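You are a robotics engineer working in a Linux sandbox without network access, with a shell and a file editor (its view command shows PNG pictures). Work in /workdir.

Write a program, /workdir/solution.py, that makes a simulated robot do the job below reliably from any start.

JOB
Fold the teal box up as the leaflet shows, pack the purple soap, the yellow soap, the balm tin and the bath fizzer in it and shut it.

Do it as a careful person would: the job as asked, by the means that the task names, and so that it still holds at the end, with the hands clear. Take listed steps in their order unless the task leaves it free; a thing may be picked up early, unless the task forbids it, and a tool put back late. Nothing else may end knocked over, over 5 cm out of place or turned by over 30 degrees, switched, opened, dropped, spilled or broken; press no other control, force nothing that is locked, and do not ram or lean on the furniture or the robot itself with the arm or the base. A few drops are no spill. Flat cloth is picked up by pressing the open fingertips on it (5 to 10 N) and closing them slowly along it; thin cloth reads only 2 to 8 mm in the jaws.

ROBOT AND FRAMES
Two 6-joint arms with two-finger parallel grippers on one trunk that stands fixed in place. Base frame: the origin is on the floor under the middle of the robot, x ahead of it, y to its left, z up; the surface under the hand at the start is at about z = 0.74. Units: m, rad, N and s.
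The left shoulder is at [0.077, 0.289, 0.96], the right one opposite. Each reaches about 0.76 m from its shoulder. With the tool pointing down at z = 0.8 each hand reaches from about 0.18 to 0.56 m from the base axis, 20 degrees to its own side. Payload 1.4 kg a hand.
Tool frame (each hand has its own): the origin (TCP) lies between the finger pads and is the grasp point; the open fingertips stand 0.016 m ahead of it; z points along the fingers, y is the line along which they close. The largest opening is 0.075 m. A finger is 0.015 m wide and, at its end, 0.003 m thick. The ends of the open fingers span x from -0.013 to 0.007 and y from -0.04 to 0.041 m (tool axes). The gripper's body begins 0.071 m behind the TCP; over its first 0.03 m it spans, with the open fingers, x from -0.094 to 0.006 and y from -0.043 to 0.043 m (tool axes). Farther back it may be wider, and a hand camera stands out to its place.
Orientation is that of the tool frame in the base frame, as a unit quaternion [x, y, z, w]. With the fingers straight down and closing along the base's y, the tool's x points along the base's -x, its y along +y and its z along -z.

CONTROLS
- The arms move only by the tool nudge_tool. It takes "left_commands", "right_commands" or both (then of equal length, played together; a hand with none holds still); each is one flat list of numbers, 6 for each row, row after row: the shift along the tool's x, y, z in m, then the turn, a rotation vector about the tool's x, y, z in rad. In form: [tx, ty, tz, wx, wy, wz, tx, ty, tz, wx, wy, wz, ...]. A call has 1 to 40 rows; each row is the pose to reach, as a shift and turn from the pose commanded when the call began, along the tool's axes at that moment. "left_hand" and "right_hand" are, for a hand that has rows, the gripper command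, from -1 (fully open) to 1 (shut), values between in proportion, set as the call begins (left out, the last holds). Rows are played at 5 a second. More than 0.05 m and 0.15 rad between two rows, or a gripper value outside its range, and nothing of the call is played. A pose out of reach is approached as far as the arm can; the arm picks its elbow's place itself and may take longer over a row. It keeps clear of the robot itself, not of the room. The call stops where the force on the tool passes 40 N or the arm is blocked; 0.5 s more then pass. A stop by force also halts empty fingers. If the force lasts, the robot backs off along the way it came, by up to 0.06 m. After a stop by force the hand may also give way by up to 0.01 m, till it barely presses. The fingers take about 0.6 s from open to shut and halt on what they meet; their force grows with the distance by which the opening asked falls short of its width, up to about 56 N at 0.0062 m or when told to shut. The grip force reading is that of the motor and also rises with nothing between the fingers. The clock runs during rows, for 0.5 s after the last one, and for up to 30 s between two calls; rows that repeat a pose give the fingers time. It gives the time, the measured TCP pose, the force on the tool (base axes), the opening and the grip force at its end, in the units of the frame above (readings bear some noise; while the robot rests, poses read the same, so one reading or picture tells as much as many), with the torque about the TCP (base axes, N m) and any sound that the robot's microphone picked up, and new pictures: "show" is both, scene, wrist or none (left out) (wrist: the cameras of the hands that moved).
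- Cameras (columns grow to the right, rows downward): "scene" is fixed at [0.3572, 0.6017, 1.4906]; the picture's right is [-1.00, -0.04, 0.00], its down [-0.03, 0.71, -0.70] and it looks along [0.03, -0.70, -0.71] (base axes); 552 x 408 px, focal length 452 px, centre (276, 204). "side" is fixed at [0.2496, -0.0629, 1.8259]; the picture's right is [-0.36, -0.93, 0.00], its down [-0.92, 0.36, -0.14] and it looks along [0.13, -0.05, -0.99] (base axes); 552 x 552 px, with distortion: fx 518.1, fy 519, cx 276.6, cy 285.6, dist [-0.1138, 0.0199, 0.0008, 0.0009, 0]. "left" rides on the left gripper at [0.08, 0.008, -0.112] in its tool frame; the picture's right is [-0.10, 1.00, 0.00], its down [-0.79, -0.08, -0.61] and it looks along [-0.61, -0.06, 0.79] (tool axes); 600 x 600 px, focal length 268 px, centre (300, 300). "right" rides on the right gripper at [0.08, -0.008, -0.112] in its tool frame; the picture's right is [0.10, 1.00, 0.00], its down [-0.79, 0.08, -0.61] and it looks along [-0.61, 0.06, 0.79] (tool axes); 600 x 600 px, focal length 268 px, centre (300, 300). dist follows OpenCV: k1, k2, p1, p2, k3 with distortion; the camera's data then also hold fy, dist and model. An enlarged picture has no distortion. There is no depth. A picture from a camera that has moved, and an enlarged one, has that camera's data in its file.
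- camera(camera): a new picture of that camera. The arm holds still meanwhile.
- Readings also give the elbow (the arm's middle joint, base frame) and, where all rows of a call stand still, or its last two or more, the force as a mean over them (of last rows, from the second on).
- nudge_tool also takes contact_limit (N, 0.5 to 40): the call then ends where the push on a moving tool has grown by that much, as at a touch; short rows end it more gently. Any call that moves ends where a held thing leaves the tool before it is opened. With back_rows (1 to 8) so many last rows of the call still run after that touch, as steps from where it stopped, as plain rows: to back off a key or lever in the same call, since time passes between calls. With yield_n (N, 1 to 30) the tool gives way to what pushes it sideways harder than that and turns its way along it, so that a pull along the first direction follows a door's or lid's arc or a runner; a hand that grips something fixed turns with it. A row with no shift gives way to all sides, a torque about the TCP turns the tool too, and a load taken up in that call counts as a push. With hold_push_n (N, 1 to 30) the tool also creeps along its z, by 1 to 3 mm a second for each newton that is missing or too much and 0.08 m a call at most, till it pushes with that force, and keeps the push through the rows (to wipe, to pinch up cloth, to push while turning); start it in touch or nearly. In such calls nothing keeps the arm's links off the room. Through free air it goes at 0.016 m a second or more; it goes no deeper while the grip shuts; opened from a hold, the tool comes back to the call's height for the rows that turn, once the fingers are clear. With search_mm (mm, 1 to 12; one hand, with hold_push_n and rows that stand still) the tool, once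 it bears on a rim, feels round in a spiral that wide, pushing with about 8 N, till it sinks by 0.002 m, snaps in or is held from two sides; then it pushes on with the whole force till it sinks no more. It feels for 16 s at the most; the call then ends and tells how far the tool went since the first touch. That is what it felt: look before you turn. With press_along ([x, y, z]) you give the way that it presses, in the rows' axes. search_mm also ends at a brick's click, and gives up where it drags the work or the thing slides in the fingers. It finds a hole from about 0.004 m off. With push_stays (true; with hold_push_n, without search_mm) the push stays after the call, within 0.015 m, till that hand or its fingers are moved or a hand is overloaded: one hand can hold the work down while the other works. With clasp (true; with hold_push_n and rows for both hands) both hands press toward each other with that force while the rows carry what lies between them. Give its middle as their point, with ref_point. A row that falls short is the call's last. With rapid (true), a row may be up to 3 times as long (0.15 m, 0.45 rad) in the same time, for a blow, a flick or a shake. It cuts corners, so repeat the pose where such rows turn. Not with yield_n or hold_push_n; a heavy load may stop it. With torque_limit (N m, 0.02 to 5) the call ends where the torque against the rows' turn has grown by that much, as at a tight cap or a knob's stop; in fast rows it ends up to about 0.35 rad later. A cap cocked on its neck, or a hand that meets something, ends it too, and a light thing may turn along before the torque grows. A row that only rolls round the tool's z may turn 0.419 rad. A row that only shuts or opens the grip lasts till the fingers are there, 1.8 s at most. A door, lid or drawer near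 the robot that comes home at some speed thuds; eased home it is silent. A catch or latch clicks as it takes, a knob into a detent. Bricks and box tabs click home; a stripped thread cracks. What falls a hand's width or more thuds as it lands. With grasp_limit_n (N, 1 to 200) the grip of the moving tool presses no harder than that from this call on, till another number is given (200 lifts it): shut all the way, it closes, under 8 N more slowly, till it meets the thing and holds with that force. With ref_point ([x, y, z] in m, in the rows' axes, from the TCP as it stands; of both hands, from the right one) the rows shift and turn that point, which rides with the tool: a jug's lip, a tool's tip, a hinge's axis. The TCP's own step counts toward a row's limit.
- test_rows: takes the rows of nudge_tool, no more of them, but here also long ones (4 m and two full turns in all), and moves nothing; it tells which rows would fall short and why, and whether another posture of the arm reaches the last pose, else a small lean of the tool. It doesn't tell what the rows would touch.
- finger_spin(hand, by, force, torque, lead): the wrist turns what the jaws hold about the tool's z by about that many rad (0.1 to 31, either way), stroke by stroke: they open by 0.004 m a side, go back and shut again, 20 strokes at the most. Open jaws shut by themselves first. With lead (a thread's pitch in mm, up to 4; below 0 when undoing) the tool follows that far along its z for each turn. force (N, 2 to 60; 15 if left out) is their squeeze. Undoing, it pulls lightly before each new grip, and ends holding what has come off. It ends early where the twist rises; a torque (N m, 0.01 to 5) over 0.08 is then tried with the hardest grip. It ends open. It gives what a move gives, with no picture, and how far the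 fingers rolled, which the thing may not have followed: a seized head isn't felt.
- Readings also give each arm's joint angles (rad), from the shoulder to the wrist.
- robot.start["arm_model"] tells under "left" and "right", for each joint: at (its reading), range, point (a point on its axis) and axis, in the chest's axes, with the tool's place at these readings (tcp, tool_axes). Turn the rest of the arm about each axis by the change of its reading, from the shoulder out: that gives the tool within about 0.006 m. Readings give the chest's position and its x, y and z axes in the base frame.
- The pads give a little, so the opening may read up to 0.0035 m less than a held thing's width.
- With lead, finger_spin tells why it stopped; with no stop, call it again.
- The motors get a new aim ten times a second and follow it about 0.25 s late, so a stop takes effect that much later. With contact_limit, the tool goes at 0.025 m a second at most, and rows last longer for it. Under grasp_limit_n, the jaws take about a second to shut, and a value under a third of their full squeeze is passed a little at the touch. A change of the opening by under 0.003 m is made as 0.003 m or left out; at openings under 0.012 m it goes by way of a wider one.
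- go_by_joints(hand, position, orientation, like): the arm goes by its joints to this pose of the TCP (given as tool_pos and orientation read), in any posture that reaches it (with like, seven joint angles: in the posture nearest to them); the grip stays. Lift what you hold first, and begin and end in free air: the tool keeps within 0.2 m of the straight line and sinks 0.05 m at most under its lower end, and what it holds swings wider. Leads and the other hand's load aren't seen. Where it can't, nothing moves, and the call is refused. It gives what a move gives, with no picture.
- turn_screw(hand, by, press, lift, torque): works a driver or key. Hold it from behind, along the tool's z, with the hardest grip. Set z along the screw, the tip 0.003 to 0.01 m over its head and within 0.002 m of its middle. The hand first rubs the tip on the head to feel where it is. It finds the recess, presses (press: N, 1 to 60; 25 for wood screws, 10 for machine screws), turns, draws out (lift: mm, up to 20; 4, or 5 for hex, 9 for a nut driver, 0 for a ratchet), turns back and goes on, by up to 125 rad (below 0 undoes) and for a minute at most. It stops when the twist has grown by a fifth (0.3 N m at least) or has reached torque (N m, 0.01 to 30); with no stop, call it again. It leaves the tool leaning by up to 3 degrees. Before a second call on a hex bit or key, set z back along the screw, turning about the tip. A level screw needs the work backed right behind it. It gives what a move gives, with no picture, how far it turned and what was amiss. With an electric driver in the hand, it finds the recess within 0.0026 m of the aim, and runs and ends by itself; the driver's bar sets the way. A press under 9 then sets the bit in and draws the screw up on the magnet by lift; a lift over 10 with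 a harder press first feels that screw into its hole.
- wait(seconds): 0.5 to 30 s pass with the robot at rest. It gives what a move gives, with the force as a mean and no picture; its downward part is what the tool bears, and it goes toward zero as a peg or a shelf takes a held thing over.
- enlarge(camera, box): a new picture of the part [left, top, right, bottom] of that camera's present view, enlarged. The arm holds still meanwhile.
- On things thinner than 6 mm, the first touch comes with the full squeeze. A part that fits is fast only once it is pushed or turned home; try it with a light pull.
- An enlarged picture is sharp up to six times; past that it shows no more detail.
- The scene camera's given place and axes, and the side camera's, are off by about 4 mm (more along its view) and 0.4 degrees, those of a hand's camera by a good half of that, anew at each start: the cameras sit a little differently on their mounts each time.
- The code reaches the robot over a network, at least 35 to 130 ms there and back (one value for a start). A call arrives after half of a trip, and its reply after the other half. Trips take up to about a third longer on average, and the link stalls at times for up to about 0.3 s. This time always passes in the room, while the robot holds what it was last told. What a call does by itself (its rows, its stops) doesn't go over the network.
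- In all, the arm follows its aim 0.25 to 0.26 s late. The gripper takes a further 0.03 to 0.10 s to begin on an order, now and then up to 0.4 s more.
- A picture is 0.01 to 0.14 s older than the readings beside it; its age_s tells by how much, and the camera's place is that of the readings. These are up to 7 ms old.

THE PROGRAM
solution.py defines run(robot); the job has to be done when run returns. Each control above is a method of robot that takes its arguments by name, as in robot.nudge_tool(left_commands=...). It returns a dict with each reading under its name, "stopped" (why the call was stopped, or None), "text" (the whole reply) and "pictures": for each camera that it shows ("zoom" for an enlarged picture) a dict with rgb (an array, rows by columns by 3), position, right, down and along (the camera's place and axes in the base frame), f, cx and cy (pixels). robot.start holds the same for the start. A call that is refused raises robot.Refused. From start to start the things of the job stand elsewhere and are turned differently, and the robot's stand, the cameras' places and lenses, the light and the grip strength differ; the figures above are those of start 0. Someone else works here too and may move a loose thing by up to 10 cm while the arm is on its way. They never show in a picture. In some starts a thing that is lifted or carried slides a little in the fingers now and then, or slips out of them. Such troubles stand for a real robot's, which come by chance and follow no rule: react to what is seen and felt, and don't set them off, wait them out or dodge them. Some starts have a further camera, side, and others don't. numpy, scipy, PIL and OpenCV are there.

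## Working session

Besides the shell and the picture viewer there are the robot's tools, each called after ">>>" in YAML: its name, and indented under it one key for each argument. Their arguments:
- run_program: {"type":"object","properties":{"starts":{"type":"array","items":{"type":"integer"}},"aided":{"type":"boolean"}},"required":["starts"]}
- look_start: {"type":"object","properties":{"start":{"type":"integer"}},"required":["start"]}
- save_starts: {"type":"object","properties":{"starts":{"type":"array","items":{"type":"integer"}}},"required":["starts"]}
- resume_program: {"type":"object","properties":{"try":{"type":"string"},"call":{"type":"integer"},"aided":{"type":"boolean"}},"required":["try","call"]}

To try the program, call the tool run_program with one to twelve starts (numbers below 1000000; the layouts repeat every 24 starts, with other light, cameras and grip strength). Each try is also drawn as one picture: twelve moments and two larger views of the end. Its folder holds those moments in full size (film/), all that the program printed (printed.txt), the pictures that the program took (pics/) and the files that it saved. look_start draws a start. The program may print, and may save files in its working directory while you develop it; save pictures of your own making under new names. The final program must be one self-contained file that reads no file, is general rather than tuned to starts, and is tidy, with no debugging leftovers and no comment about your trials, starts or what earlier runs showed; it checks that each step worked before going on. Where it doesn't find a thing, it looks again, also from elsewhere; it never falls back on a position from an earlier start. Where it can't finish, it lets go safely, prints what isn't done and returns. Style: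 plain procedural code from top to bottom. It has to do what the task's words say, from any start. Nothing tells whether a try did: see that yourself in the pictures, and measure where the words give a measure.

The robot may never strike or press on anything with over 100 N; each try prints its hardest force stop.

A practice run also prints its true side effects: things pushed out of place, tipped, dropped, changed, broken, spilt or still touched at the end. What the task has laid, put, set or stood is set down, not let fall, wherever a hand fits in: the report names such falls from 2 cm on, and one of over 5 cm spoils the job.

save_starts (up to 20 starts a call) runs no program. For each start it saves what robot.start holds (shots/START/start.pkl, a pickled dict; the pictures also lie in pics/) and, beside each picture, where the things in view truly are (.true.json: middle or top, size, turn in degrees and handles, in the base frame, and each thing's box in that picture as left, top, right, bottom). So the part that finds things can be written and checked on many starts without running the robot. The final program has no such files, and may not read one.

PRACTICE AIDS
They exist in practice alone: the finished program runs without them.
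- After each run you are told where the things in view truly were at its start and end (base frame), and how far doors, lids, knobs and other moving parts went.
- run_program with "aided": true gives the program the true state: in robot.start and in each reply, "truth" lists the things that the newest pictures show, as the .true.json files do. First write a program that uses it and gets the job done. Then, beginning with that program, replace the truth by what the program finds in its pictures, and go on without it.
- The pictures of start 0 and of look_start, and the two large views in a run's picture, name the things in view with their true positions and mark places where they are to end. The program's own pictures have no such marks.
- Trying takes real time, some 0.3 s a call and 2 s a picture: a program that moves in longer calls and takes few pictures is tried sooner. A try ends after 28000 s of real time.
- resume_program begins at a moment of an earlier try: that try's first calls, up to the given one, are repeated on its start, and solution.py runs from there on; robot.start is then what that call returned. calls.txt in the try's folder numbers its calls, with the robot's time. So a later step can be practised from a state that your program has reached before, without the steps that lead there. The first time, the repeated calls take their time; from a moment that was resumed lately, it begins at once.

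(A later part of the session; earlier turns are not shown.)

>>> run_program:
  starts: [167,168,169,170,171,172,173,174,175,176,177,178]

```text
start 167: the program ran to its end; ended at 993 s after 632 calls; force stops 0; side effects: none; picture: runs/166_start167/film.png
truly, at the start (base frame, m): teal box middle [0.401, 0.146, 0.741], turned -91.0 degrees; purple soap middle [0.282, 0.376, 0.751], turned 52.0 degrees; teal box inside top [0.402, 0.146, 0.743], turned -91.0 degrees; yellow soap middle [0.435, -0.123, 0.751], turned 0.0 degrees; balm tin middle [0.382, 0.371, 0.75], turned -11.0 degrees; bath fizzer middle [0.299, -0.161, 0.752], turned -36.0 degrees; teal box right front ear middle [0.299, 0.035, 0.741], turned to -0.0 degrees (shut 90.0, open 0.0); teal box left front ear middle [0.302, 0.261, 0.741], turned to -0.0 degrees (shut 90.0, open 0.0); teal box right side middle [0.399, 0.033, 0.741], turned to 0.0 degrees (shut 90.0, open 0.0); teal box left side middle [0.402, 0.26, 0.741], turned to 0.0 degrees (shut 90.0, open 0.0); teal box wall top middle [0.278, 0.148, 0.741], turned to -0.0 degrees (shut 90.0, open 0.0); teal box front wall middle [0.302, 0.148, 0.741], turned to -0.0 degrees (shut 90.0, open 0.0); teal box inner wall middle [0.253, 0.148, 0.741], turned to 0.0 degrees (shut 90.0, open 0.0); teal box right back ear middle [0.497, 0.032, 0.741], turned to 0.0 degrees (shut 90.0, open 0.0); teal box left back ear middle [0.5, 0.258, 0.741], turned to 0.0 degrees (shut 90.0, open 0.0); teal box back wall middle [0.499, 0.145, 0.741], turned to -0.0 degrees (shut 90.0, open 0.0)
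truly, at the end (base frame, m): teal box middle [0.373, -0.073, 0.741], turned -1.0 degrees; purple soap middle [0.334, -0.034, 0.754], turned -1.0 degrees; teal box inside top [0.373, -0.072, 0.743], turned -1.0 degrees; balm tin middle [0.411, -0.033, 0.753], turned -3.0 degrees; bath fizzer middle [0.332, -0.087, 0.755], turned -59.0 degrees; teal box wall top middle [0.372, -0.147, 0.785], turned to 87.9 degrees (shut 90.0, open 0.0); teal box left front ear middle [0.308, -0.146, 0.763], turned to 89.5 degrees (shut 90.0, open 0.0); teal box lid middle [0.373, -0.067, 0.783], turned to 93.0 degrees (shut 90.0, open 0.0); teal box left lid wing middle [0.287, -0.068, 0.767], turned to 92.5 degrees (shut 90.0, open 0.0); teal box lid flap middle [0.372, -0.139, 0.764], turned to 86.7 degrees (shut 90.0, open 0.0); teal box inner wall middle [0.372, -0.143, 0.764], turned to 91.2 degrees (shut 90.0, open 0.0); teal box front wall middle [0.372, -0.15, 0.763], turned to 89.3 degrees (shut 90.0, open 0.0); teal box left side middle [0.281, -0.072, 0.763], turned to 89.2 degrees (shut 90.0, open 0.0); teal box right front ear middle [0.437, -0.148, 0.763], turned to 89.5 degrees (shut 90.0, open 0.0); teal box left back ear middle [0.307, 0.001, 0.763], turned to 89.4 degrees (shut 90.0, open 0.0); teal box back wall middle [0.374, 0.004, 0.763], turned to 88.1 degrees (shut 90.0, open 0.0)
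truly, parts that move: teal box right front ear turns from 90 (shut) to 0 (open) degrees: -0 at the start, -2.4 to 148.6 on the way, 89.5 at the end; teal box left front ear turns from 90 (shut) to 0 (open) degrees: -0 at the start, -6.3 to 145.6 on the way, 89.5 at the end; teal box right side turns from 90 (shut) to 0 (open) degrees: 0 at the start, 0 to 135.5 on the way, 89.2 at the end; teal box left side turns from 90 (shut) to 0 (open) degrees: 0 at the start, 0 to 137.4 on the way, 89.2 at the end; teal box wall top turns from 90 (shut) to 0 (open) degrees: -0 at the start, -0 to 98 on the way, 87.9 at the end; teal box front wall turns from 90 (shut) to 0 (open) degrees: -0 at the start, -0 to 91.9 on the way, 89.3 at the end; teal box inner wall turns from 90 (shut) to 0 (open) degrees: 0 at the start, -3.6 to 109 on the way, 91.2 at the end; teal box right back ear turns from 90 (shut) to 0 (open) degrees: 0 at the start, -2.4 to 150.6 on the way, 89.4 at the end
The box is folded, packed and shut.

start 168: the program ran to its end; ended at 896 s after 578 calls; force stops 1, the hardest at 40 N; side effects: none; picture: runs/166_start168/film.png
truly, at the start (base frame, m): teal box middle [0.394, 0.01, 0.741], turned -111.0 degrees; purple soap middle [0.426, 0.179, 0.751], turned 137.0 degrees; teal box inside top [0.396, 0.009, 0.743], turned -111.0 degrees; yellow soap middle [0.253, -0.265, 0.751], turned -175.0 degrees; balm tin middle [0.245, 0.231, 0.75], turned 130.0 degrees; bath fizzer middle [0.486, -0.266, 0.752], turned 159.0 degrees; teal box left front ear middle [0.34, 0.151, 0.741], turned to -0.0 degrees (shut 90.0, open 0.0); teal box wall top middle [0.279, 0.054, 0.741], turned to -0.0 degrees (shut 90.0, open 0.0);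 teal box front wall middle [0.302, 0.045, 0.741], turned to -0.0 degrees (shut 90.0, open 0.0); teal box inner wall middle [0.256, 0.062, 0.741], turned to 0.0 degrees (shut 90.0, open 0.0); teal box right side middle [0.354, -0.096, 0.741], turned to 0.0 degrees (shut 90.0, open 0.0); teal box left side middle [0.434, 0.116, 0.741], turned to 0.0 degrees (shut 90.0, open 0.0); teal box right back ear middle [0.445, -0.13, 0.741], turned to 0.0 degrees (shut 90.0, open 0.0); teal box right front ear middle [0.26, -0.06, 0.741], turned to -0.0 degrees (shut 90.0, open 0.0); teal box right lid wing middle [0.538, -0.156, 0.741], turned to 0.0 degrees (shut 90.0, open 0.0); teal box left back ear middle [0.525, 0.081, 0.741], turned to 0.0 degrees (shut 90.0, open 0.0)
truly, at the end (base frame, m): teal box middle [0.377, -0.074, 0.741], turned 0.0 degrees; purple soap middle [0.337, -0.037, 0.754], turned 180.0 degrees; teal box inside top [0.377, -0.072, 0.743], turned 0.0 degrees; yellow soap middle [0.409, -0.093, 0.754], turned 180.0 degrees; balm tin middle [0.416, -0.036, 0.753], turned -175.0 degrees; bath fizzer middle [0.336, -0.092, 0.755], turned 86.0 degrees; teal box wall top middle [0.376, -0.147, 0.785], turned to 89.3 degrees (shut 90.0, open 0.0); teal box left front ear middle [0.312, -0.146, 0.763], turned to 89.5 degrees (shut 90.0, open 0.0); teal box left lid wing middle [0.293, -0.069, 0.768], turned to 100.8 degrees (shut 90.0, open 0.0); teal box lid middle [0.377, -0.067, 0.784], turned to 92.3 degrees (shut 90.0, open 0.0); teal box left side middle [0.285, -0.073, 0.763], turned to 89.1 degrees (shut 90.0, open 0.0); teal box lid flap middle [0.376, -0.139, 0.766], turned to 87.5 degrees (shut 90.0, open 0.0); teal box inner wall middle [0.376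, -0.143, 0.763], turned to 89.7 degrees (shut 90.0, open 0.0); teal box front wall middle [0.376, -0.15, 0.763], turned to 89.3 degrees (shut 90.0, open 0.0); teal box left back ear middle [0.31, 0.0, 0.763], turned to 89.4 degrees (shut 90.0, open 0.0); teal box right front ear middle [0.441, -0.147, 0.763], turned to 89.5 degrees (shut 90.0, open 0.0)
truly, parts that move: teal box left front ear turns from 90 (shut) to 0 (open) degrees: -0 at the start, -5.6 to 142.5 on the way, 89.5 at the end; teal box wall top turns from 90 (shut) to 0 (open) degrees: -0 at the start, -0 to 99.6 on the way, 89.3 at the end; teal box front wall turns from 90 (shut) to 0 (open) degrees: -0 at the start, -0 to 89.9 on the way, 89.3 at the end; teal box inner wall turns from 90 (shut) to 0 (open) degrees: 0 at the start, 0 to 108.9 on the way, 89.7 at the end; teal box right side turns from 90 (shut) to 0 (open) degrees: 0 at the start, 0 to 135.5 on the way, 89.1 at the end; teal box left side turns from 90 (shut) to 0 (open) degrees: 0 at the start, 0 to 137.1 on the way, 89.1 at the end; teal box right back ear turns from 90 (shut) to 0 (open) degrees: 0 at the start, -2.3 to 148.1 on the way, 89.4 at the end; teal box right front ear turns from 90 (shut) to 0 (open) degrees: -0 at the start, -2.3 to 152 on the way, 89.5 at the end
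The box is folded, packed and shut.

start 169: the program ran to its end; ended at 874 s after 561 calls; force stops 0; side effects: none; picture: runs/166_start169/film.png
truly, at the start (base frame, m): teal box middle [0.417, 0.082, 0.741], turned -86.0 degrees; purple soap middle [0.517, 0.274, 0.751], turned 9.0 degrees; teal box inside top [0.418, 0.082, 0.743], turned -86.0 degrees; yellow soap middle [0.409, -0.383, 0.751], turned 153.0 degrees; balm tin middle [0.338, 0.294, 0.75], turned -80.0 degrees; bath fizzer middle [0.62, -0.145, 0.752], turned -24.0 degrees; teal box front wall middle [0.319, 0.075, 0.741], turned to -0.0 degrees (shut 90.0, open 0.0); teal box wall top middle [0.294, 0.074, 0.741], turned to -0.0 degrees (shut 90.0, open 0.0); teal box left front ear middle [0.309, 0.188, 0.741], turned to -0.0 degrees (shut 90.0, open 0.0); teal box inner wall middle [0.269, 0.072, 0.741], turned to 0.0 degrees (shut 90.0, open 0.0); teal box left side middle [0.409, 0.194, 0.741], turned to 0.0 degrees (shut 90.0, open 0.0); teal box right front ear middle [0.324, -0.038, 0.741], turned to -0.0 degrees (shut 90.0, open 0.0); teal box right side middle [0.424, -0.031, 0.741], turned to 0.0 degrees (shut 90.0, open 0.0); teal box back wall middle [0.515, 0.088, 0.741], turned to -0.0 degrees (shut 90.0, open 0.0); teal box left back ear middle [0.507, 0.2, 0.741], turned to 0.0 degrees (shut 90.0, open 0.0); teal box right back ear middle [0.521, -0.025, 0.741], turned to 0.0 degrees (shut 90.0, open 0.0)
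truly, at the end (base frame, m): teal box middle [0.373, -0.073, 0.741], turned 0.0 degrees; purple soap middle [0.411, -0.031, 0.754], turned 0.0 degrees; teal box inside top [0.373, -0.072, 0.743], turned 0.0 degrees; yellow soap middle [0.33, -0.092, 0.754], turned -180.0 degrees; bath fizzer middle [0.409, -0.094, 0.755], turned -33.0 degrees; teal box wall top middle [0.373, -0.147, 0.785], turned to 89.5 degrees (shut 90.0, open 0.0); teal box left front ear middle [0.309, -0.147, 0.763], turned to 89.5 degrees (shut 90.0, open 0.0); teal box left lid wing middle [0.289, -0.069, 0.768], turned to 100.6 degrees (shut 90.0, open 0.0); teal box lid middle [0.373, -0.066, 0.784], turned to 92.9 degrees (shut 90.0, open 0.0); teal box lid flap middle [0.373, -0.139, 0.767], turned to 86.6 degrees (shut 90.0, open 0.0); teal box left side middle [0.281, -0.074, 0.763], turned to 89.1 degrees (shut 90.0, open 0.0); teal box inner wall middle [0.373, -0.143, 0.763], turned to 89.5 degrees (shut 90.0, open 0.0); teal box front wall middle [0.373, -0.15, 0.763], turned to 89.3 degrees (shut 90.0, open 0.0); teal box left back ear middle [0.305, 0.0, 0.763], turned to 89.3 degrees (shut 90.0, open 0.0); teal box right front ear middle [0.438, -0.147, 0.763], turned to 89.5 degrees (shut 90.0, open 0.0); teal box back wall middle [0.373, 0.004, 0.763], turned to 87.1 degrees (shut 90.0, open 0.0)
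truly, parts that move: teal box front wall turns from 90 (shut) to 0 (open) degrees: -0 at the start, -0.1 to 89.9 on the way, 89.3 at the end; teal box wall top turns from 90 (shut) to 0 (open) degrees: -0 at the start, -0 to 97.3 on the way, 89.5 at the end; teal box left front ear turns from 90 (shut) to 0 (open) degrees: -0 at the start, -5.1 to 145.3 on the way, 89.5 at the end; teal box inner wall turns from 90 (shut) to 0 (open) degrees: 0 at the start, 0 to 110.4 on the way, 89.5 at the end; teal box left side turns from 90 (shut) to 0 (open) degrees: 0 at the start, 0 to 136.8 on the way, 89.1 at the end; teal box right front ear turns from 90 (shut) to 0 (open) degrees: -0 at the start, -5.2 to 145.5 on the way, 89.5 at the end; teal box right side turns from 90 (shut) to 0 (open) degrees: 0 at the start, 0 to 136.9 on the way, 89.1 at the end; teal box back wall turns from 90 (shut) to 0 (open) degrees: -0 at the start, -1.1 to 90.6 on the way, 87.1 at the end
The box is folded, packed and shut.

start 170: the program ran to its end; ended at 919 s after 601 calls; force stops 1, the hardest at 40 N; side effects: none; picture: runs/166_start170/film.png
truly, at the start (base frame, m): teal box middle [0.337, 0.037, 0.741], turned -92.0 degrees; purple soap middle [0.291, 0.367, 0.751], turned -171.0 degrees; teal box inside top [0.339, 0.037, 0.743], turned -92.0 degrees; yellow soap middle [0.244, -0.247, 0.751], turned -47.0 degrees; balm tin middle [0.493, 0.247, 0.75], turned -131.0 degrees; bath fizzer middle [0.365, -0.213, 0.752], turned -140.0 degrees; teal box left side middle [0.34, 0.15, 0.741], turned to 0.0 degrees (shut 90.0, open 0.0); teal box left front ear middle [0.24, 0.153, 0.741], turned to -0.0 degrees (shut 90.0, open 0.0); teal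 box right front ear middle [0.234, -0.073, 0.741], turned to -0.0 degrees (shut 90.0, open 0.0); teal box right side middle [0.334, -0.076, 0.741], turned to 0.0 degrees (shut 90.0, open 0.0); teal box front wall middle [0.239, 0.04, 0.741], turned to -0.0 degrees (shut 90.0, open 0.0); teal box wall top middle [0.214, 0.041, 0.741], turned to -0.0 degrees (shut 90.0, open 0.0); teal box left back ear middle [0.438, 0.147, 0.741], turned to 0.0 degrees (shut 90.0, open 0.0); teal box inner wall middle [0.19, 0.041, 0.741], turned to 0.0 degrees (shut 90.0, open 0.0); teal box back wall middle [0.435, 0.034, 0.741], turned to -0.0 degrees (shut 90.0, open 0.0); teal box right back ear middle [0.431, -0.078, 0.741], turned to 0.0 degrees (shut 90.0, open 0.0)
truly, at the end (base frame, m): teal box middle [0.377, -0.071, 0.741], turned 0.0 degrees; purple soap middle [0.419, -0.032, 0.754], turned 179.0 degrees; teal box inside top [0.377, -0.069, 0.743], turned 0.0 degrees; yellow soap middle [0.335, -0.086, 0.754], turned -1.0 degrees; balm tin middle [0.338, -0.032, 0.753], turned -113.0 degrees; bath fizzer middle [0.41, -0.089, 0.755], turned -152.0 degrees; teal box wall top middle [0.377, -0.145, 0.785], turned to 86.5 degrees (shut 90.0, open 0.0); teal box left front ear middle [0.312, -0.144, 0.763], turned to 89.5 degrees (shut 90.0, open 0.0); teal box left lid wing middle [0.293, -0.068, 0.767], turned to 100.9 degrees (shut 90.0, open 0.0); teal box lid middle [0.377, -0.066, 0.783], turned to 91.4 degrees (shut 90.0, open 0.0); teal box left side middle [0.285, -0.071, 0.763], turned to 89.1 degrees (shut 90.0, open 0.0); teal box lid flap middle [0.377, -0.137, 0.765], turned to 88.8 degrees (shut 90.0, open 0.0); teal box inner wall middle [0.377, -0.141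, 0.764], turned to 92.6 degrees (shut 90.0, open 0.0); teal box front wall middle [0.377, -0.148, 0.763], turned to 89.3 degrees (shut 90.0, open 0.0); teal box left back ear middle [0.31, 0.003, 0.763], turned to 89.5 degrees (shut 90.0, open 0.0); teal box back wall middle [0.378, 0.006, 0.763], turned to 89.7 degrees (shut 90.0, open 0.0)
truly, parts that move: teal box left side turns from 90 (shut) to 0 (open) degrees: 0 at the start, 0 to 136.5 on the way, 89.1 at the end; teal box left front ear turns from 90 (shut) to 0 (open) degrees: -0 at the start, -4.5 to 142.1 on the way, 89.5 at the end; teal box right front ear turns from 90 (shut) to 0 (open) degrees: -0 at the start, -2 to 149.8 on the way, 89.5 at the end; teal box right side turns from 90 (shut) to 0 (open) degrees: 0 at the start, 0 to 135.3 on the way, 89.1 at the end; teal box front wall turns from 90 (shut) to 0 (open) degrees: -0 at the start, -0 to 92.1 on the way, 89.3 at the end; teal box wall top turns from 90 (shut) to 0 (open) degrees: -0 at the start, -0 to 98.3 on the way, 86.5 at the end; teal box left back ear turns from 90 (shut) to 0 (open) degrees: 0 at the start, -4.4 to 146.3 on the way, 89.5 at the end; teal box inner wall turns from 90 (shut) to 0 (open) degrees: 0 at the start, 0 to 109.3 on the way, 92.6 at the end
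The box is folded, packed and shut.

start 171: the program ran to its end; ended at 923 s after 589 calls; force stops 0; side effects: none; picture: runs/166_start171/film.png
truly, at the start (base frame, m): teal box middle [0.385, 0.051, 0.741], turned -48.0 degrees; purple soap middle [0.44, 0.322, 0.751], turned -97.0 degrees; teal box inside top [0.386, 0.052, 0.743], turned -48.0 degrees; yellow soap middle [0.382, -0.248, 0.751], turned 100.0 degrees; balm tin middle [0.271, 0.351, 0.75], turned -93.0 degrees; bath fizzer middle [0.502, -0.255, 0.752], turned -157.0 degrees; teal box right front ear middle [0.386, -0.1, 0.741], turned to -0.0 degrees (shut 90.0, open 0.0); teal box inner wall middle [0.275, -0.048, 0.741], turned to 0.0 degrees (shut 90.0, open 0.0); teal box wall top middle [0.293, -0.032, 0.741], turned to -0.0 degrees (shut 90.0, open 0.0); teal box front wall middle [0.312, -0.015, 0.741], turned to -0.0 degrees (shut 90.0, open 0.0); teal box left side middle [0.309, 0.135, 0.741], turned to 0.0 degrees (shut 90.0, open 0.0); teal box right side middle [0.461, -0.033, 0.741], turned to 0.0 degrees (shut 90.0, open 0.0); teal box left back ear middle [0.381, 0.2, 0.741], turned to 0.0 degrees (shut 90.0, open 0.0); teal box left front ear middle [0.234, 0.067, 0.741], turned to -0.0 degrees (shut 90.0, open 0.0); teal box back wall middle [0.458, 0.117, 0.741], turned to -0.0 degrees (shut 90.0, open 0.0); teal box left lid wing middle [0.459, 0.258, 0.741], turned to 0.0 degrees (shut 90.0, open 0.0)
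truly, at the end (base frame, m): teal box middle [0.375, -0.074, 0.741], turned -1.0 degrees; teal box inside top [0.375, -0.072, 0.743], turned -1.0 degrees; yellow soap middle [0.408, -0.091, 0.754], turned -1.0 degrees; balm tin middle [0.336, -0.033, 0.753], turned -137.0 degrees; bath fizzer middle [0.333, -0.091, 0.755], turned 126.0 degrees; teal box wall top middle [0.374, -0.147, 0.785], turned to 88.4 degrees (shut 90.0, open 0.0); teal box left front ear middle [0.309, -0.146, 0.763], turned to 89.5 degrees (shut 90.0, open 0.0); teal box left lid wing middle [0.291, -0.069, 0.768], turned to 100.0 degrees (shut 90.0, open 0.0); teal box lid middle [0.375, -0.067, 0.784], turned to 92.3 degrees (shut 90.0, open 0.0); teal box lid flap middle [0.374, -0.139, 0.766], turned to 87.4 degrees (shut 90.0, open 0.0); teal box left side middle [0.283, -0.072, 0.763], turned to 89.1 degrees (shut 90.0, open 0.0); teal box inner wall middle [0.374, -0.143, 0.764], turned to 90.6 degrees (shut 90.0, open 0.0); teal box front wall middle [0.374, -0.151, 0.763], turned to 89.3 degrees (shut 90.0, open 0.0); teal box left back ear middle [0.309, 0.001, 0.763], turned to 89.4 degrees (shut 90.0, open 0.0); teal box back wall middle [0.377, 0.004, 0.763], turned to 88.3 degrees (shut 90.0, open 0.0); teal box right lid wing middle [0.459, -0.072, 0.768], turned to 100.6 degrees (shut 90.0, open 0.0)
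truly, parts that move: teal box right front ear turns from 90 (shut) to 0 (open) degrees: -0 at the start, -3.2 to 151.7 on the way, 89.5 at the end; teal box inner wall turns from 90 (shut) to 0 (open) degrees: 0 at the start, 0 to 109.8 on the way, 90.6 at the end; teal box wall top turns from 90 (shut) to 0 (open) degrees: -0 at the start, -0 to 99.9 on the way, 88.4 at the end; teal box front wall turns from 90 (shut) to 0 (open) degrees: -0 at the start, -0 to 90 on the way, 89.3 at the end; teal box left side turns from 90 (shut) to 0 (open) degrees: 0 at the start, 0 to 136.4 on the way, 89.1 at the end; teal box right side turns from 90 (shut) to 0 (open) degrees: 0 at the start, 0 to 135.9 on the way, 89.1 at the end; teal box left back ear turns from 90 (shut) to 0 (open) degrees: 0 at the start, -4.3 to 148 on the way, 89.4 at the end; teal box left front ear turns from 90 (shut) to 0 (open) degrees: -0 at the start, -4.3 to 143.6 on the way, 89.5 at the end
The box is folded, packed and shut.

start 172: the program ran to its end; ended at 969 s after 605 calls; force stops 0; side effects: none; picture: runs/166_start172/film.png
truly, at the start (base frame, m): teal box middle [0.456, -0.064, 0.741], turned -102.0 degrees; purple soap middle [0.367, 0.288, 0.751], turned 32.0 degrees; teal box inside top [0.458, -0.064, 0.743], turned -102.0 degrees; yellow soap middle [0.516, -0.263, 0.751], turned -139.0 degrees; balm tin middle [0.615, 0.089, 0.75], turned 100.0 degrees; bath fizzer middle [0.488, -0.423, 0.752], turned 87.0 degrees; teal box left front ear middle [0.383, 0.068, 0.741], turned to -0.0 degrees (shut 90.0, open 0.0); teal box right front ear middle [0.334, -0.152, 0.741], turned to -0.0 degrees (shut 90.0, open 0.0); teal box inner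 wall middle [0.312, -0.032, 0.741], turned to 0.0 degrees (shut 90.0, open 0.0); teal box wall top middle [0.336, -0.037, 0.741], turned to -0.0 degrees (shut 90.0, open 0.0); teal box front wall middle [0.36, -0.042, 0.741], turned to -0.0 degrees (shut 90.0, open 0.0); teal box right side middle [0.432, -0.174, 0.741], turned to 0.0 degrees (shut 90.0, open 0.0); teal box left side middle [0.481, 0.047, 0.741], turned to 0.0 degrees (shut 90.0, open 0.0); teal box right back ear middle [0.527, -0.195, 0.741], turned to 0.0 degrees (shut 90.0, open 0.0); teal box left back ear middle [0.576, 0.026, 0.741], turned to 0.0 degrees (shut 90.0, open 0.0); teal box back wall middle [0.552, -0.085, 0.741], turned to -0.0 degrees (shut 90.0, open 0.0)
truly, at the end (base frame, m): teal box middle [0.377, -0.073, 0.741], turned -1.0 degrees; purple soap middle [0.417, -0.034, 0.754], turned -1.0 degrees; teal box inside top [0.377, -0.071, 0.743], turned -1.0 degrees; balm tin middle [0.336, -0.034, 0.753], turned 124.0 degrees; bath fizzer middle [0.336, -0.091, 0.755], turned 179.0 degrees; teal box wall top middle [0.376, -0.146, 0.785], turned to 88.9 degrees (shut 90.0, open 0.0); teal box left front ear middle [0.312, -0.145, 0.763], turned to 89.5 degrees (shut 90.0, open 0.0); teal box left lid wing middle [0.293, -0.067, 0.768], turned to 100.9 degrees (shut 90.0, open 0.0); teal box lid middle [0.377, -0.066, 0.784], turned to 93.1 degrees (shut 90.0, open 0.0); teal box left side middle [0.285, -0.071, 0.763], turned to 89.1 degrees (shut 90.0, open 0.0); teal box lid flap middle [0.376, -0.138, 0.767], turned to 86.4 degrees (shut 90.0, open 0.0); teal box inner wall middle [0.376, -0.142, 0.764], turned to 90.1 degrees (shut 90.0, open 0.0); teal box front wall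 middle [0.376, -0.15, 0.763], turned to 89.3 degrees (shut 90.0, open 0.0); teal box left back ear middle [0.311, 0.002, 0.763], turned to 89.3 degrees (shut 90.0, open 0.0); teal box right front ear middle [0.441, -0.147, 0.763], turned to 89.5 degrees (shut 90.0, open 0.0); teal box back wall middle [0.378, 0.005, 0.763], turned to 87.1 degrees (shut 90.0, open 0.0)
truly, parts that move: teal box left front ear turns from 90 (shut) to 0 (open) degrees: -0 at the start, -4.2 to 142.2 on the way, 89.5 at the end; teal box right front ear turns from 90 (shut) to 0 (open) degrees: -0 at the start, -3.1 to 148.1 on the way, 89.5 at the end; teal box inner wall turns from 90 (shut) to 0 (open) degrees: 0 at the start, 0 to 107.1 on the way, 90.1 at the end; teal box wall top turns from 90 (shut) to 0 (open) degrees: -0 at the start, -0 to 98.1 on the way, 88.9 at the end; teal box front wall turns from 90 (shut) to 0 (open) degrees: -0 at the start, -0 to 89.8 on the way, 89.3 at the end; teal box right side turns from 90 (shut) to 0 (open) degrees: 0 at the start, 0 to 135.9 on the way, 89.1 at the end; teal box left side turns from 90 (shut) to 0 (open) degrees: 0 at the start, 0 to 136.4 on the way, 89.1 at the end; teal box right back ear turns from 90 (shut) to 0 (open) degrees: 0 at the start, -3.1 to 146.8 on the way, 89.4 at the end
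The box is folded, packed and shut.

start 173: the program ran to its end; ended at 939 s after 604 calls; force stops 0; side effects: none; picture: runs/166_start173/film.png
truly, at the start (base frame, m): teal box middle [0.311, 0.036, 0.741], turned -113.0 degrees; purple soap middle [0.261, 0.307, 0.751], turned -16.0 degrees; teal box inside top [0.313, 0.036, 0.743], turned -113.0 degrees; yellow soap middle [0.245, -0.38, 0.751], turned 60.0 degrees; balm tin middle [0.509, 0.145, 0.75], turned 39.0 degrees; bath fizzer middle [0.232, -0.254, 0.752], turned 128.0 degrees; teal box left side middle [0.356, 0.14, 0.741], turned to 0.0 degrees (shut 90.0, open 0.0); teal box left front ear middle [0.264, 0.18, 0.741], turned to -0.0 degrees (shut 90.0, open 0.0); teal box left back ear middle [0.446, 0.102, 0.741], turned to 0.0 degrees (shut 90.0, open 0.0); teal box right back ear middle [0.357, -0.106, 0.741], turned to 0.0 degrees (shut 90.0, open 0.0); teal box front wall middle [0.221, 0.075, 0.741], turned to -0.0 degrees (shut 90.0, open 0.0); teal box right side middle [0.267, -0.068, 0.741], turned to 0.0 degrees (shut 90.0, open 0.0); teal box back wall middle [0.402, -0.002, 0.741], turned to -0.0 degrees (shut 90.0, open 0.0); teal box wall top middle [0.198, 0.085, 0.741], turned to -0.0 degrees (shut 90.0, open 0.0); teal box inner wall middle [0.176, 0.095, 0.741], turned to 0.0 degrees (shut 90.0, open 0.0); teal box left lid wing middle [0.531, 0.055, 0.741], turned to 0.0 degrees (shut 90.0, open 0.0)
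truly, at the end (base frame, m): teal box middle [0.374, -0.076, 0.741], turned 0.0 degrees; purple soap middle [0.416, -0.036, 0.754], turned 0.0 degrees; teal box inside top [0.374, -0.075, 0.743], turned 0.0 degrees; yellow soap middle [0.335, -0.093, 0.754], turned -1.0 degrees; balm tin middle [0.337, -0.037, 0.753], turned 102.0 degrees; bath fizzer middle [0.409, -0.093, 0.755], turned 80.0 degrees; teal box wall top middle [0.375, -0.15, 0.785], turned to 88.6 degrees (shut 90.0, open 0.0); teal box left front ear middle [0.31, -0.15, 0.763], turned to 89.5 degrees (shut 90.0, open 0.0); teal box left lid wing middle [0.29, -0.073, 0.767], turned to 99.0 degrees (shut 90.0, open 0.0); teal box lid middle [0.374, -0.07, 0.783], turned to 92.9 degrees (shut 90.0, open 0.0); teal box left side middle [0.283, -0.077, 0.763], turned to 89.2 degrees (shut 90.0, open 0.0); teal box lid flap middle [0.375, -0.142, 0.765], turned to 86.8 degrees (shut 90.0, open 0.0); teal box inner wall middle [0.375, -0.146, 0.764], turned to 90.5 degrees (shut 90.0, open 0.0); teal box front wall middle [0.375, -0.153, 0.763], turned to 89.3 degrees (shut 90.0, open 0.0); teal box left back ear middle [0.307, -0.003, 0.763], turned to 89.4 degrees (shut 90.0, open 0.0); teal box right front ear middle [0.439, -0.15, 0.763], turned to 89.5 degrees (shut 90.0, open 0.0)
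truly, parts that move: teal box left side turns from 90 (shut) to 0 (open) degrees: 0 at the start, 0 to 135.8 on the way, 89.2 at the end; teal box left front ear turns from 90 (shut) to 0 (open) degrees: -0 at the start, -3 to 144.9 on the way, 89.5 at the end; teal box left back ear turns from 90 (shut) to 0 (open) degrees: 0 at the start, -3 to 144.4 on the way, 89.4 at the end; teal box right back ear turns from 90 (shut) to 0 (open) degrees: 0 at the start, -4.2 to 146.5 on the way, 89.4 at the end; teal box front wall turns from 90 (shut) to 0 (open) degrees: -0 at the start, -0 to 89.9 on the way, 89.3 at the end; teal box right side turns from 90 (shut) to 0 (open) degrees: 0 at the start, 0 to 136.4 on the way, 89.2 at the end; teal box back wall turns from 90 (shut) to 0 (open) degrees: -0 at the start, -1.1 to 90.7 on the way, 88.1 at the end; teal box wall top turns from 90 (shut) to 0 (open) degrees: -0 at the start, -0 to 98.9 on the way, 88.6 at the end
The box is folded, packed and shut.

start 174: the program ran to its end; ended at 935 s after 599 calls; force stops 0; side effects: none; picture: runs/166_start174/film.png
truly, at the start (base frame, m): teal box middle [0.436, -0.015, 0.741], turned -96.0 degrees; purple soap middle [0.405, 0.209, 0.751], turned -13.0 degrees; teal box inside top [0.438, -0.015, 0.743], turned -96.0 degrees; yellow soap middle [0.422, -0.248, 0.751], turned -63.0 degrees; balm tin middle [0.595, 0.199, 0.75], turned 30.0 degrees; bath fizzer middle [0.31, -0.252, 0.752], turned 74.0 degrees; teal box right front ear middle [0.325, -0.117, 0.741], turned to -0.0 degrees (shut 90.0, open 0.0); teal box left front ear middle [0.348, 0.108, 0.741], turned to -0.0 degrees (shut 90.0, open 0.0); teal box right side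 middle [0.424, -0.127, 0.741], turned to 0.0 degrees (shut 90.0, open 0.0); teal box wall top middle [0.314, -0.002, 0.741], turned to -0.0 degrees (shut 90.0, open 0.0); teal box inner wall middle [0.289, 0.001, 0.741], turned to 0.0 degrees (shut 90.0, open 0.0); teal box front wall middle [0.338, -0.004, 0.741], turned to -0.0 degrees (shut 90.0, open 0.0); teal box left side middle [0.448, 0.098, 0.741], turned to 0.0 degrees (shut 90.0, open 0.0); teal box right back ear middle [0.521, -0.137, 0.741], turned to 0.0 degrees (shut 90.0, open 0.0); teal box back wall middle [0.534, -0.025, 0.741], turned to -0.0 degrees (shut 90.0, open 0.0); teal box left back ear middle [0.545, 0.087, 0.741], turned to 0.0 degrees (shut 90.0, open 0.0)
truly, at the end (base frame, m): teal box middle [0.376, -0.081, 0.741], turned 0.0 degrees; purple soap middle [0.335, -0.045, 0.754], turned -3.0 degrees; teal box inside top [0.376, -0.079, 0.743], turned 0.0 degrees; yellow soap middle [0.413, -0.099, 0.754], turned 0.0 degrees; balm tin middle [0.412, -0.042, 0.753], turned 52.0 degrees; bath fizzer middle [0.333, -0.098, 0.755], turned 75.0 degrees; teal box wall top middle [0.375, -0.154, 0.785], turned to 89.8 degrees (shut 90.0, open 0.0); teal box left front ear middle [0.311, -0.154, 0.763], turned to 89.5 degrees (shut 90.0, open 0.0); teal box left lid wing middle [0.292, -0.076, 0.767], turned to 100.9 degrees (shut 90.0, open 0.0); teal box lid middle [0.376, -0.074, 0.783], turned to 93.7 degrees (shut 90.0, open 0.0); teal box left side middle [0.284, -0.08, 0.763], turned to 89.4 degrees (shut 90.0, open 0.0); teal box lid flap middle [0.375, -0.146, 0.765], turned to 85.8 degrees (shut 90.0, open 0.0); teal box inner wall middle [0.375, -0.151, 0.763], turned to 89.3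 degrees (shut 90.0, open 0.0); teal box front wall middle [0.375, -0.158, 0.763], turned to 89.3 degrees (shut 90.0, open 0.0); teal box left back ear middle [0.309, -0.007, 0.763], turned to 89.3 degrees (shut 90.0, open 0.0); teal box right front ear middle [0.44, -0.155, 0.763], turned to 89.5 degrees (shut 90.0, open 0.0)
truly, parts that move: teal box right front ear turns from 90 (shut) to 0 (open) degrees: -0 at the start, -3.6 to 150 on the way, 89.5 at the end; teal box left front ear turns from 90 (shut) to 0 (open) degrees: -0 at the start, -6.4 to 141 on the way, 89.5 at the end; teal box right side turns from 90 (shut) to 0 (open) degrees: 0 at the start, 0 to 136.1 on the way, 89.4 at the end; teal box wall top turns from 90 (shut) to 0 (open) degrees: -0 at the start, -0 to 98.3 on the way, 89.8 at the end; teal box inner wall turns from 90 (shut) to 0 (open) degrees: 0 at the start, 0 to 108.7 on the way, 89.3 at the end; teal box front wall turns from 90 (shut) to 0 (open) degrees: -0 at the start, -0 to 91.3 on the way, 89.3 at the end; teal box left side turns from 90 (shut) to 0 (open) degrees: 0 at the start, 0 to 137.5 on the way, 89.4 at the end; teal box right back ear turns from 90 (shut) to 0 (open) degrees: 0 at the start, -3.6 to 147.6 on the way, 89.3 at the end
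The box is folded, packed and shut.

start 175: the program ran to its end; ended at 931 s after 579 calls; force stops 0; side effects: none; picture: runs/166_start175/film.png
truly, at the start (base frame, m): teal box middle [0.338, -0.02, 0.741], turned -121.0 degrees; purple soap middle [0.295, 0.186, 0.751], turned -87.0 degrees; teal box inside top [0.339, -0.021, 0.743], turned -121.0 degrees; yellow soap middle [0.467, -0.314, 0.751], turned 113.0 degrees; balm tin middle [0.441, 0.221, 0.75], turned -100.0 degrees; bath fizzer middle [0.371, -0.275, 0.752], turned 64.0 degrees; teal box left front ear middle [0.31, 0.128, 0.741], turned to -0.0 degrees (shut 90.0, open 0.0); teal box right back ear middle [0.363, -0.167, 0.741], turned to 0.0 degrees (shut 90.0, open 0.0); teal box left side middle [0.396, 0.077, 0.741], turned to 0.0 degrees (shut 90.0, open 0.0); teal box front wall middle [0.253, 0.031, 0.741], turned to -0.0 degrees (shut 90.0, open 0.0); teal box wall top middle [0.232, 0.043, 0.741], turned to -0.0 degrees (shut 90.0, open 0.0); teal box right side middle [0.279, -0.117, 0.741], turned to 0.0 degrees (shut 90.0, open 0.0); teal box inner wall middle [0.211, 0.056, 0.741], turned to 0.0 degrees (shut 90.0, open 0.0); teal box right lid wing middle [0.451, -0.209, 0.741], turned to 0.0 degrees (shut 90.0, open 0.0); teal box back wall middle [0.422, -0.071, 0.741], turned to -0.0 degrees (shut 90.0, open 0.0); teal box left back ear middle [0.479, 0.026, 0.741], turned to 0.0 degrees (shut 90.0, open 0.0)
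truly, at the end (base frame, m): teal box middle [0.379, -0.078, 0.741], turned 1.0 degrees; purple soap middle [0.418, -0.038, 0.754], turned -1.0 degrees; teal box inside top [0.379, -0.076, 0.743], turned 1.0 degrees; yellow soap middle [0.34, -0.098, 0.754], turned -179.0 degrees; bath fizzer middle [0.418, -0.097, 0.755], turned 68.0 degrees; teal box wall top middle [0.38, -0.152, 0.784], turned to 92.3 degrees (shut 90.0, open 0.0); teal box left front ear middle [0.316, -0.152, 0.763], turned to 89.5 degrees (shut 90.0, open 0.0); teal box left lid wing middle [0.295, -0.075, 0.767], turned to 100.8 degrees (shut 90.0, open 0.0); teal box left side middle [0.288, -0.079, 0.763], turned to 89.4 degrees (shut 90.0, open 0.0); teal box lid middle [0.379, -0.071, 0.783], turned to 93.7 degrees (shut 90.0, open 0.0); teal box lid flap middle [0.38, -0.143, 0.765], turned to 85.8 degrees (shut 90.0, open 0.0); teal box inner wall middle [0.38, -0.148, 0.763], turned to 86.8 degrees (shut 90.0, open 0.0); teal box front wall middle [0.38, -0.155, 0.763], turned to 89.3 degrees (shut 90.0, open 0.0); teal box left back ear middle [0.311, -0.005, 0.763], turned to 89.3 degrees (shut 90.0, open 0.0); teal box right front ear middle [0.445, -0.151, 0.763], turned to 89.5 degrees (shut 90.0, open 0.0); teal box back wall middle [0.378, 0.0, 0.763], turned to 87.2 degrees (shut 90.0, open 0.0)
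truly, parts that move: teal box left front ear turns from 90 (shut) to 0 (open) degrees: -0 at the start, -4.5 to 142.2 on the way, 89.5 at the end; teal box right back ear turns from 90 (shut) to 0 (open) degrees: 0 at the start, -2.9 to 147.7 on the way, 89.3 at the end; teal box left side turns from 90 (shut) to 0 (open) degrees: 0 at the start, 0 to 136.6 on the way, 89.4 at the end; teal box front wall turns from 90 (shut) to 0 (open) degrees: -0 at the start, -0 to 89.9 on the way, 89.3 at the end; teal box wall top turns from 90 (shut) to 0 (open) degrees: -0 at the start, -0 to 99.1 on the way, 92.3 at the end; teal box right side turns from 90 (shut) to 0 (open) degrees: 0 at the start, 0 to 135.8 on the way, 89.6 at the end; teal box inner wall turns from 90 (shut) to 0 (open) degrees: 0 at the start, 0 to 109 on the way, 86.8 at the end; teal box right lid wing turns from 90 (shut) to 0 (open) degrees: 0 at the start, 0 to 172 on the way, 101 at the end
The box is folded, packed and shut.

start 176: the program ran to its end; ended at 974 s after 606 calls; force stops 0; side effects: none; picture: runs/166_start176/film.png
truly, at the start (base frame, m): teal box middle [0.383, 0.05, 0.741], turned -90.0 degrees; purple soap middle [0.28, 0.381, 0.751], turned 131.0 degrees; teal box inside top [0.385, 0.05, 0.743], turned -90.0 degrees; yellow soap middle [0.314, -0.124, 0.751], turned 79.0 degrees; balm tin middle [0.337, 0.262, 0.75], turned 87.0 degrees; bath fizzer middle [0.252, -0.205, 0.752], turned 98.0 degrees; teal box left front ear middle [0.283, 0.163, 0.741], turned to -0.0 degrees (shut 90.0, open 0.0); teal box left side middle [0.383, 0.163, 0.741], turned to 0.0 degrees (shut 90.0, open 0.0); teal box right front ear middle [0.283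, -0.063, 0.741], turned to -0.0 degrees (shut 90.0, open 0.0); teal box wall top middle [0.26, 0.05, 0.741], turned to -0.0 degrees (shut 90.0, open 0.0); teal box front wall middle [0.285, 0.05, 0.741], turned to -0.0 degrees (shut 90.0, open 0.0); teal box inner wall middle [0.236, 0.05, 0.741], turned to 0.0 degrees (shut 90.0, open 0.0); teal box right side middle [0.383, -0.063, 0.741], turned to 0.0 degrees (shut 90.0, open 0.0); teal box left back ear middle [0.481, 0.163, 0.741], turned to 0.0 degrees (shut 90.0, open 0.0); teal box right back ear middle [0.481, -0.063, 0.741], turned to 0.0 degrees (shut 90.0, open 0.0); teal box back wall middle [0.482, 0.05, 0.741], turned to -0.0 degrees (shut 90.0, open 0.0)
truly, at the end (base frame, m): teal box middle [0.375, -0.074, 0.741], turned 0.0 degrees; purple soap middle [0.336, -0.037, 0.754], turned 180.0 degrees; teal box inside top [0.375, -0.073, 0.743], turned 0.0 degrees; yellow soap middle [0.409, -0.091, 0.754], turned -1.0 degrees; balm tin middle [0.413, -0.036, 0.753], turned 101.0 degrees; bath fizzer middle [0.334, -0.093, 0.755], turned 56.0 degrees; teal box wall top middle [0.375, -0.148, 0.785], turned to 88.3 degrees (shut 90.0, open 0.0); teal box left front ear middle [0.31, -0.147, 0.763], turned to 89.5 degrees (shut 90.0, open 0.0); teal box left lid wing middle [0.291, -0.07, 0.768], turned to 100.5 degrees (shut 90.0, open 0.0); teal box lid middle [0.375, -0.068, 0.784], turned to 92.6 degrees (shut 90.0, open 0.0); teal box left side middle [0.284, -0.074, 0.763], turned to 89.1 degrees (shut 90.0, open 0.0); teal box lid flap middle [0.375, -0.14, 0.766], turned to 87.0 degrees (shut 90.0, open 0.0); teal box inner wall middle [0.375, -0.144, 0.764], turned to 90.7 degrees (shut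 90.0, open 0.0); teal box front wall middle [0.375, -0.151, 0.763], turned to 89.3 degrees (shut 90.0, open 0.0); teal box left back ear middle [0.308, 0.0, 0.763], turned to 89.4 degrees (shut 90.0, open 0.0); teal box right front ear middle [0.44, -0.148, 0.763], turned to 89.5 degrees (shut 90.0, open 0.0)
truly, parts that move: teal box left front ear turns from 90 (shut) to 0 (open) degrees: -0 at the start, -3.4 to 141.2 on the way, 89.5 at the end; teal box left side turns from 90 (shut) to 0 (open) degrees: 0 at the start, 0 to 136 on the way, 89.1 at the end; teal box right front ear turns from 90 (shut) to 0 (open) degrees: -0 at the start, -3.5 to 153.8 on the way, 89.5 at the end; teal box wall top turns from 90 (shut) to 0 (open) degrees: -0 at the start, -0 to 98.1 on the way, 88.3 at the end; teal box front wall turns from 90 (shut) to 0 (open) degrees: -0 at the start, -0 to 90.2 on the way, 89.3 at the end; teal box inner wall turns from 90 (shut) to 0 (open) degrees: 0 at the start, 0 to 108.9 on the way, 90.7 at the end; teal box right side turns from 90 (shut) to 0 (open) degrees: 0 at the start, 0 to 136.1 on the way, 89.1 at the end; teal box left back ear turns from 90 (shut) to 0 (open) degrees: 0 at the start, -3.3 to 144.9 on the way, 89.4 at the end
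The box is folded, packed and shut.

start 177: the program ran to its end; ended at 972 s after 614 calls; force stops 0; side effects: none; picture: runs/166_start177/film.png
truly, at the start (base frame, m): teal box middle [0.341, 0.027, 0.741], turned -99.0 degrees; purple soap middle [0.293, 0.328, 0.751], turned -101.0 degrees; teal box inside top [0.343, 0.027, 0.743], turned -99.0 degrees; yellow soap middle [0.368, -0.214, 0.751], turned -84.0 degrees; balm tin middle [0.311, 0.23, 0.75], turned -78.0 degrees; bath fizzer middle [0.491, -0.164, 0.752], turned 17.0 degrees; teal box right side middle [0.323, -0.085, 0.741], turned to 0.0 degrees (shut 90.0, open 0.0); teal box right back ear middle [0.419, -0.1, 0.741], turned to 0.0 degrees (shut 90.0, open 0.0); teal box right front ear middle [0.224, -0.068, 0.741], turned to -0.0 degrees (shut 90.0, open 0.0); teal box back wall middle [0.438, 0.011, 0.741], turned to -0.0 degrees (shut 90.0, open 0.0); teal box left side middle [0.36, 0.139, 0.741], turned to 0.0 degrees (shut 90.0, open 0.0); teal box front wall middle [0.244, 0.043, 0.741], turned to -0.0 degrees (shut 90.0, open 0.0); teal box left front ear middle [0.261, 0.155, 0.741], turned to -0.0 degrees (shut 90.0, open 0.0); teal box wall top middle [0.22, 0.047, 0.741], turned to -0.0 degrees (shut 90.0, open 0.0); teal box right lid wing middle [0.516, -0.106, 0.741], turned to 0.0 degrees (shut 90.0, open 0.0); teal box inner wall middle [0.196, 0.051, 0.741], turned to 0.0 degrees (shut 90.0, open 0.0)
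truly, at the end (base frame, m): teal box middle [0.374, -0.072, 0.741], turned -1.0 degrees; purple soap middle [0.332, -0.034, 0.754], turned 178.0 degrees; teal box inside top [0.374, -0.07, 0.743], turned -1.0 degrees; yellow soap middle [0.333, -0.089, 0.754], turned 179.0 degrees; balm tin middle [0.409, -0.03, 0.753], turned -50.0 degrees; teal box wall top middle [0.373, -0.145, 0.785], turned to 90.0 degrees (shut 90.0, open 0.0); teal box left front ear middle [0.309, -0.144, 0.763], turned to 89.5 degrees (shut 90.0, open 0.0); teal box left lid wing middle [0.29, -0.066, 0.768], turned to 99.6 degrees (shut 90.0, open 0.0); teal box lid middle [0.374, -0.065, 0.784], turned to 93.4 degrees (shut 90.0, open 0.0); teal box lid flap middle [0.373, -0.137, 0.766], turned to 86.1 degrees (shut 90.0, open 0.0); teal box left side middle [0.283, -0.07, 0.763], turned to 89.5 degrees (shut 90.0, open 0.0); teal box inner wall middle [0.373, -0.141, 0.763], turned to 89.0 degrees (shut 90.0, open 0.0); teal box front wall middle [0.373, -0.149, 0.763], turned to 89.3 degrees (shut 90.0, open 0.0); teal box left back ear middle [0.308, 0.003, 0.763], turned to 89.3 degrees (shut 90.0, open 0.0); teal box right front ear middle [0.438, -0.146, 0.763], turned to 89.5 degrees (shut 90.0, open 0.0); teal box back wall middle [0.376, 0.006, 0.763], turned to 87.1 degrees (shut 90.0, open 0.0)
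truly, parts that move: teal box right side turns from 90 (shut) to 0 (open) degrees: 0 at the start, 0 to 135.6 on the way, 89.5 at the end; teal box right back ear turns from 90 (shut) to 0 (open) degrees: 0 at the start, -2.5 to 148.1 on the way, 89.3 at the end; teal box right front ear turns from 90 (shut) to 0 (open) degrees: -0 at the start, -2.5 to 148.1 on the way, 89.5 at the end; teal box back wall turns from 90 (shut) to 0 (open) degrees: -0 at the start, -1.1 to 90.6 on the way, 87.1 at the end; teal box left side turns from 90 (shut) to 0 (open) degrees: 0 at the start, 0 to 136.6 on the way, 89.5 at the end; teal box front wall turns from 90 (shut) to 0 (open) degrees: -0 at the start, -0 to 89.9 on the way, 89.3 at the end; teal box left front ear turns from 90 (shut) to 0 (open) degrees: -0 at the start, -4.5 to 140.8 on the way, 89.5 at the end; teal box wall top turns from 90 (shut) to 0 (open) degrees: -0 at the start, -0 to 99.3 on the way, 90 at the end
The box is folded, packed and shut.

start 178: the program ran to its end; ended at 937 s after 601 calls; force stops 0; side effects: none; picture: runs/166_start178/film.png
truly, at the start (base frame, m): teal box middle [0.43, 0.084, 0.741], turned -94.0 degrees; purple soap middle [0.534, 0.324, 0.751], turned -108.0 degrees; teal box inside top [0.431, 0.084, 0.743], turned -94.0 degrees; yellow soap middle [0.508, -0.258, 0.751], turned 133.0 degrees; balm tin middle [0.377, 0.331, 0.75], turned -15.0 degrees; bath fizzer middle [0.49, -0.114, 0.752], turned 73.0 degrees; teal box right front ear middle [0.322, -0.022, 0.741], turned to -0.0 degrees (shut 90.0, open 0.0); teal box left front ear middle [0.337, 0.203, 0.741], turned to -0.0 degrees (shut 90.0, open 0.0); teal box right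 side middle [0.422, -0.029, 0.741], turned to 0.0 degrees (shut 90.0, open 0.0); teal box left side middle [0.437, 0.197, 0.741], turned to 0.0 degrees (shut 90.0, open 0.0); teal box front wall middle [0.332, 0.091, 0.741], turned to -0.0 degrees (shut 90.0, open 0.0); teal box wall top middle [0.307, 0.092, 0.741], turned to -0.0 degrees (shut 90.0, open 0.0); teal box inner wall middle [0.282, 0.094, 0.741], turned to 0.0 degrees (shut 90.0, open 0.0); teal box right back ear middle [0.52, -0.035, 0.741], turned to 0.0 degrees (shut 90.0, open 0.0); teal box left back ear middle [0.535, 0.19, 0.741], turned to 0.0 degrees (shut 90.0, open 0.0); teal box back wall middle [0.528, 0.077, 0.741], turned to -0.0 degrees (shut 90.0, open 0.0)
truly, at the end (base frame, m): teal box middle [0.373, -0.071, 0.741], turned 0.0 degrees; purple soap middle [0.398, -0.044, 0.754], turned 172.0 degrees; teal box inside top [0.373, -0.07, 0.743], turned 0.0 degrees; yellow soap middle [0.333, -0.087, 0.754], turned 180.0 degrees; balm tin middle [0.335, -0.029, 0.753], turned -11.0 degrees; bath fizzer middle [0.409, -0.092, 0.755], turned -12.0 degrees; teal box wall top middle [0.373, -0.145, 0.785], turned to 87.8 degrees (shut 90.0, open 0.0); teal box left front ear middle [0.308, -0.145, 0.763], turned to 89.5 degrees (shut 90.0, open 0.0); teal box left lid wing middle [0.288, -0.067, 0.767], turned to 98.7 degrees (shut 90.0, open 0.0); teal box lid middle [0.373, -0.065, 0.783], turned to 93.0 degrees (shut 90.0, open 0.0); teal box left side middle [0.281, -0.071, 0.763], turned to 89.2 degrees (shut 90.0, open 0.0); teal box lid flap middle [0.373, -0.137, 0.765], turned to 86.6 degrees (shut 90.0, open 0.0); teal box inner wall middle [0.373, -0.141, 0.764], turned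 to 91.3 degrees (shut 90.0, open 0.0); teal box front wall middle [0.373, -0.148, 0.763], turned to 89.3 degrees (shut 90.0, open 0.0); teal box left back ear middle [0.306, 0.002, 0.763], turned to 89.4 degrees (shut 90.0, open 0.0); teal box right front ear middle [0.437, -0.145, 0.763], turned to 89.5 degrees (shut 90.0, open 0.0)
truly, parts that move: teal box right front ear turns from 90 (shut) to 0 (open) degrees: -0 at the start, -3.4 to 151.1 on the way, 89.5 at the end; teal box left front ear turns from 90 (shut) to 0 (open) degrees: -0 at the start, -3.8 to 145.4 on the way, 89.5 at the end; teal box right side turns from 90 (shut) to 0 (open) degrees: 0 at the start, 0 to 136 on the way, 89.3 at the end; teal box left side turns from 90 (shut) to 0 (open) degrees: 0 at the start, 0 to 136.2 on the way, 89.2 at the end; teal box front wall turns from 90 (shut) to 0 (open) degrees: -0 at the start, -0 to 90 on the way, 89.3 at the end; teal box wall top turns from 90 (shut) to 0 (open) degrees: -0 at the start, -0 to 99 on the way, 87.8 at the end; teal box inner wall turns from 90 (shut) to 0 (open) degrees: 0 at the start, 0 to 109.4 on the way, 91.3 at the end; teal box right back ear turns from 90 (shut) to 0 (open) degrees: 0 at the start, -3.3 to 147.2 on the way, 89.4 at the end
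The box is folded, packed and shut.
```

```bash
cd /workdir; find . -iname "*leaf*" | head; ls runs | head -8; ls runs/001*/ runs/001*/pics 2>/dev/null | head -40
```

```text
./dev/leaf.py
./dev/leaf.pkl
002_start0
003_start8
004_start8
005_start8
006_start8
007_start8
008_start8
009_start8
```

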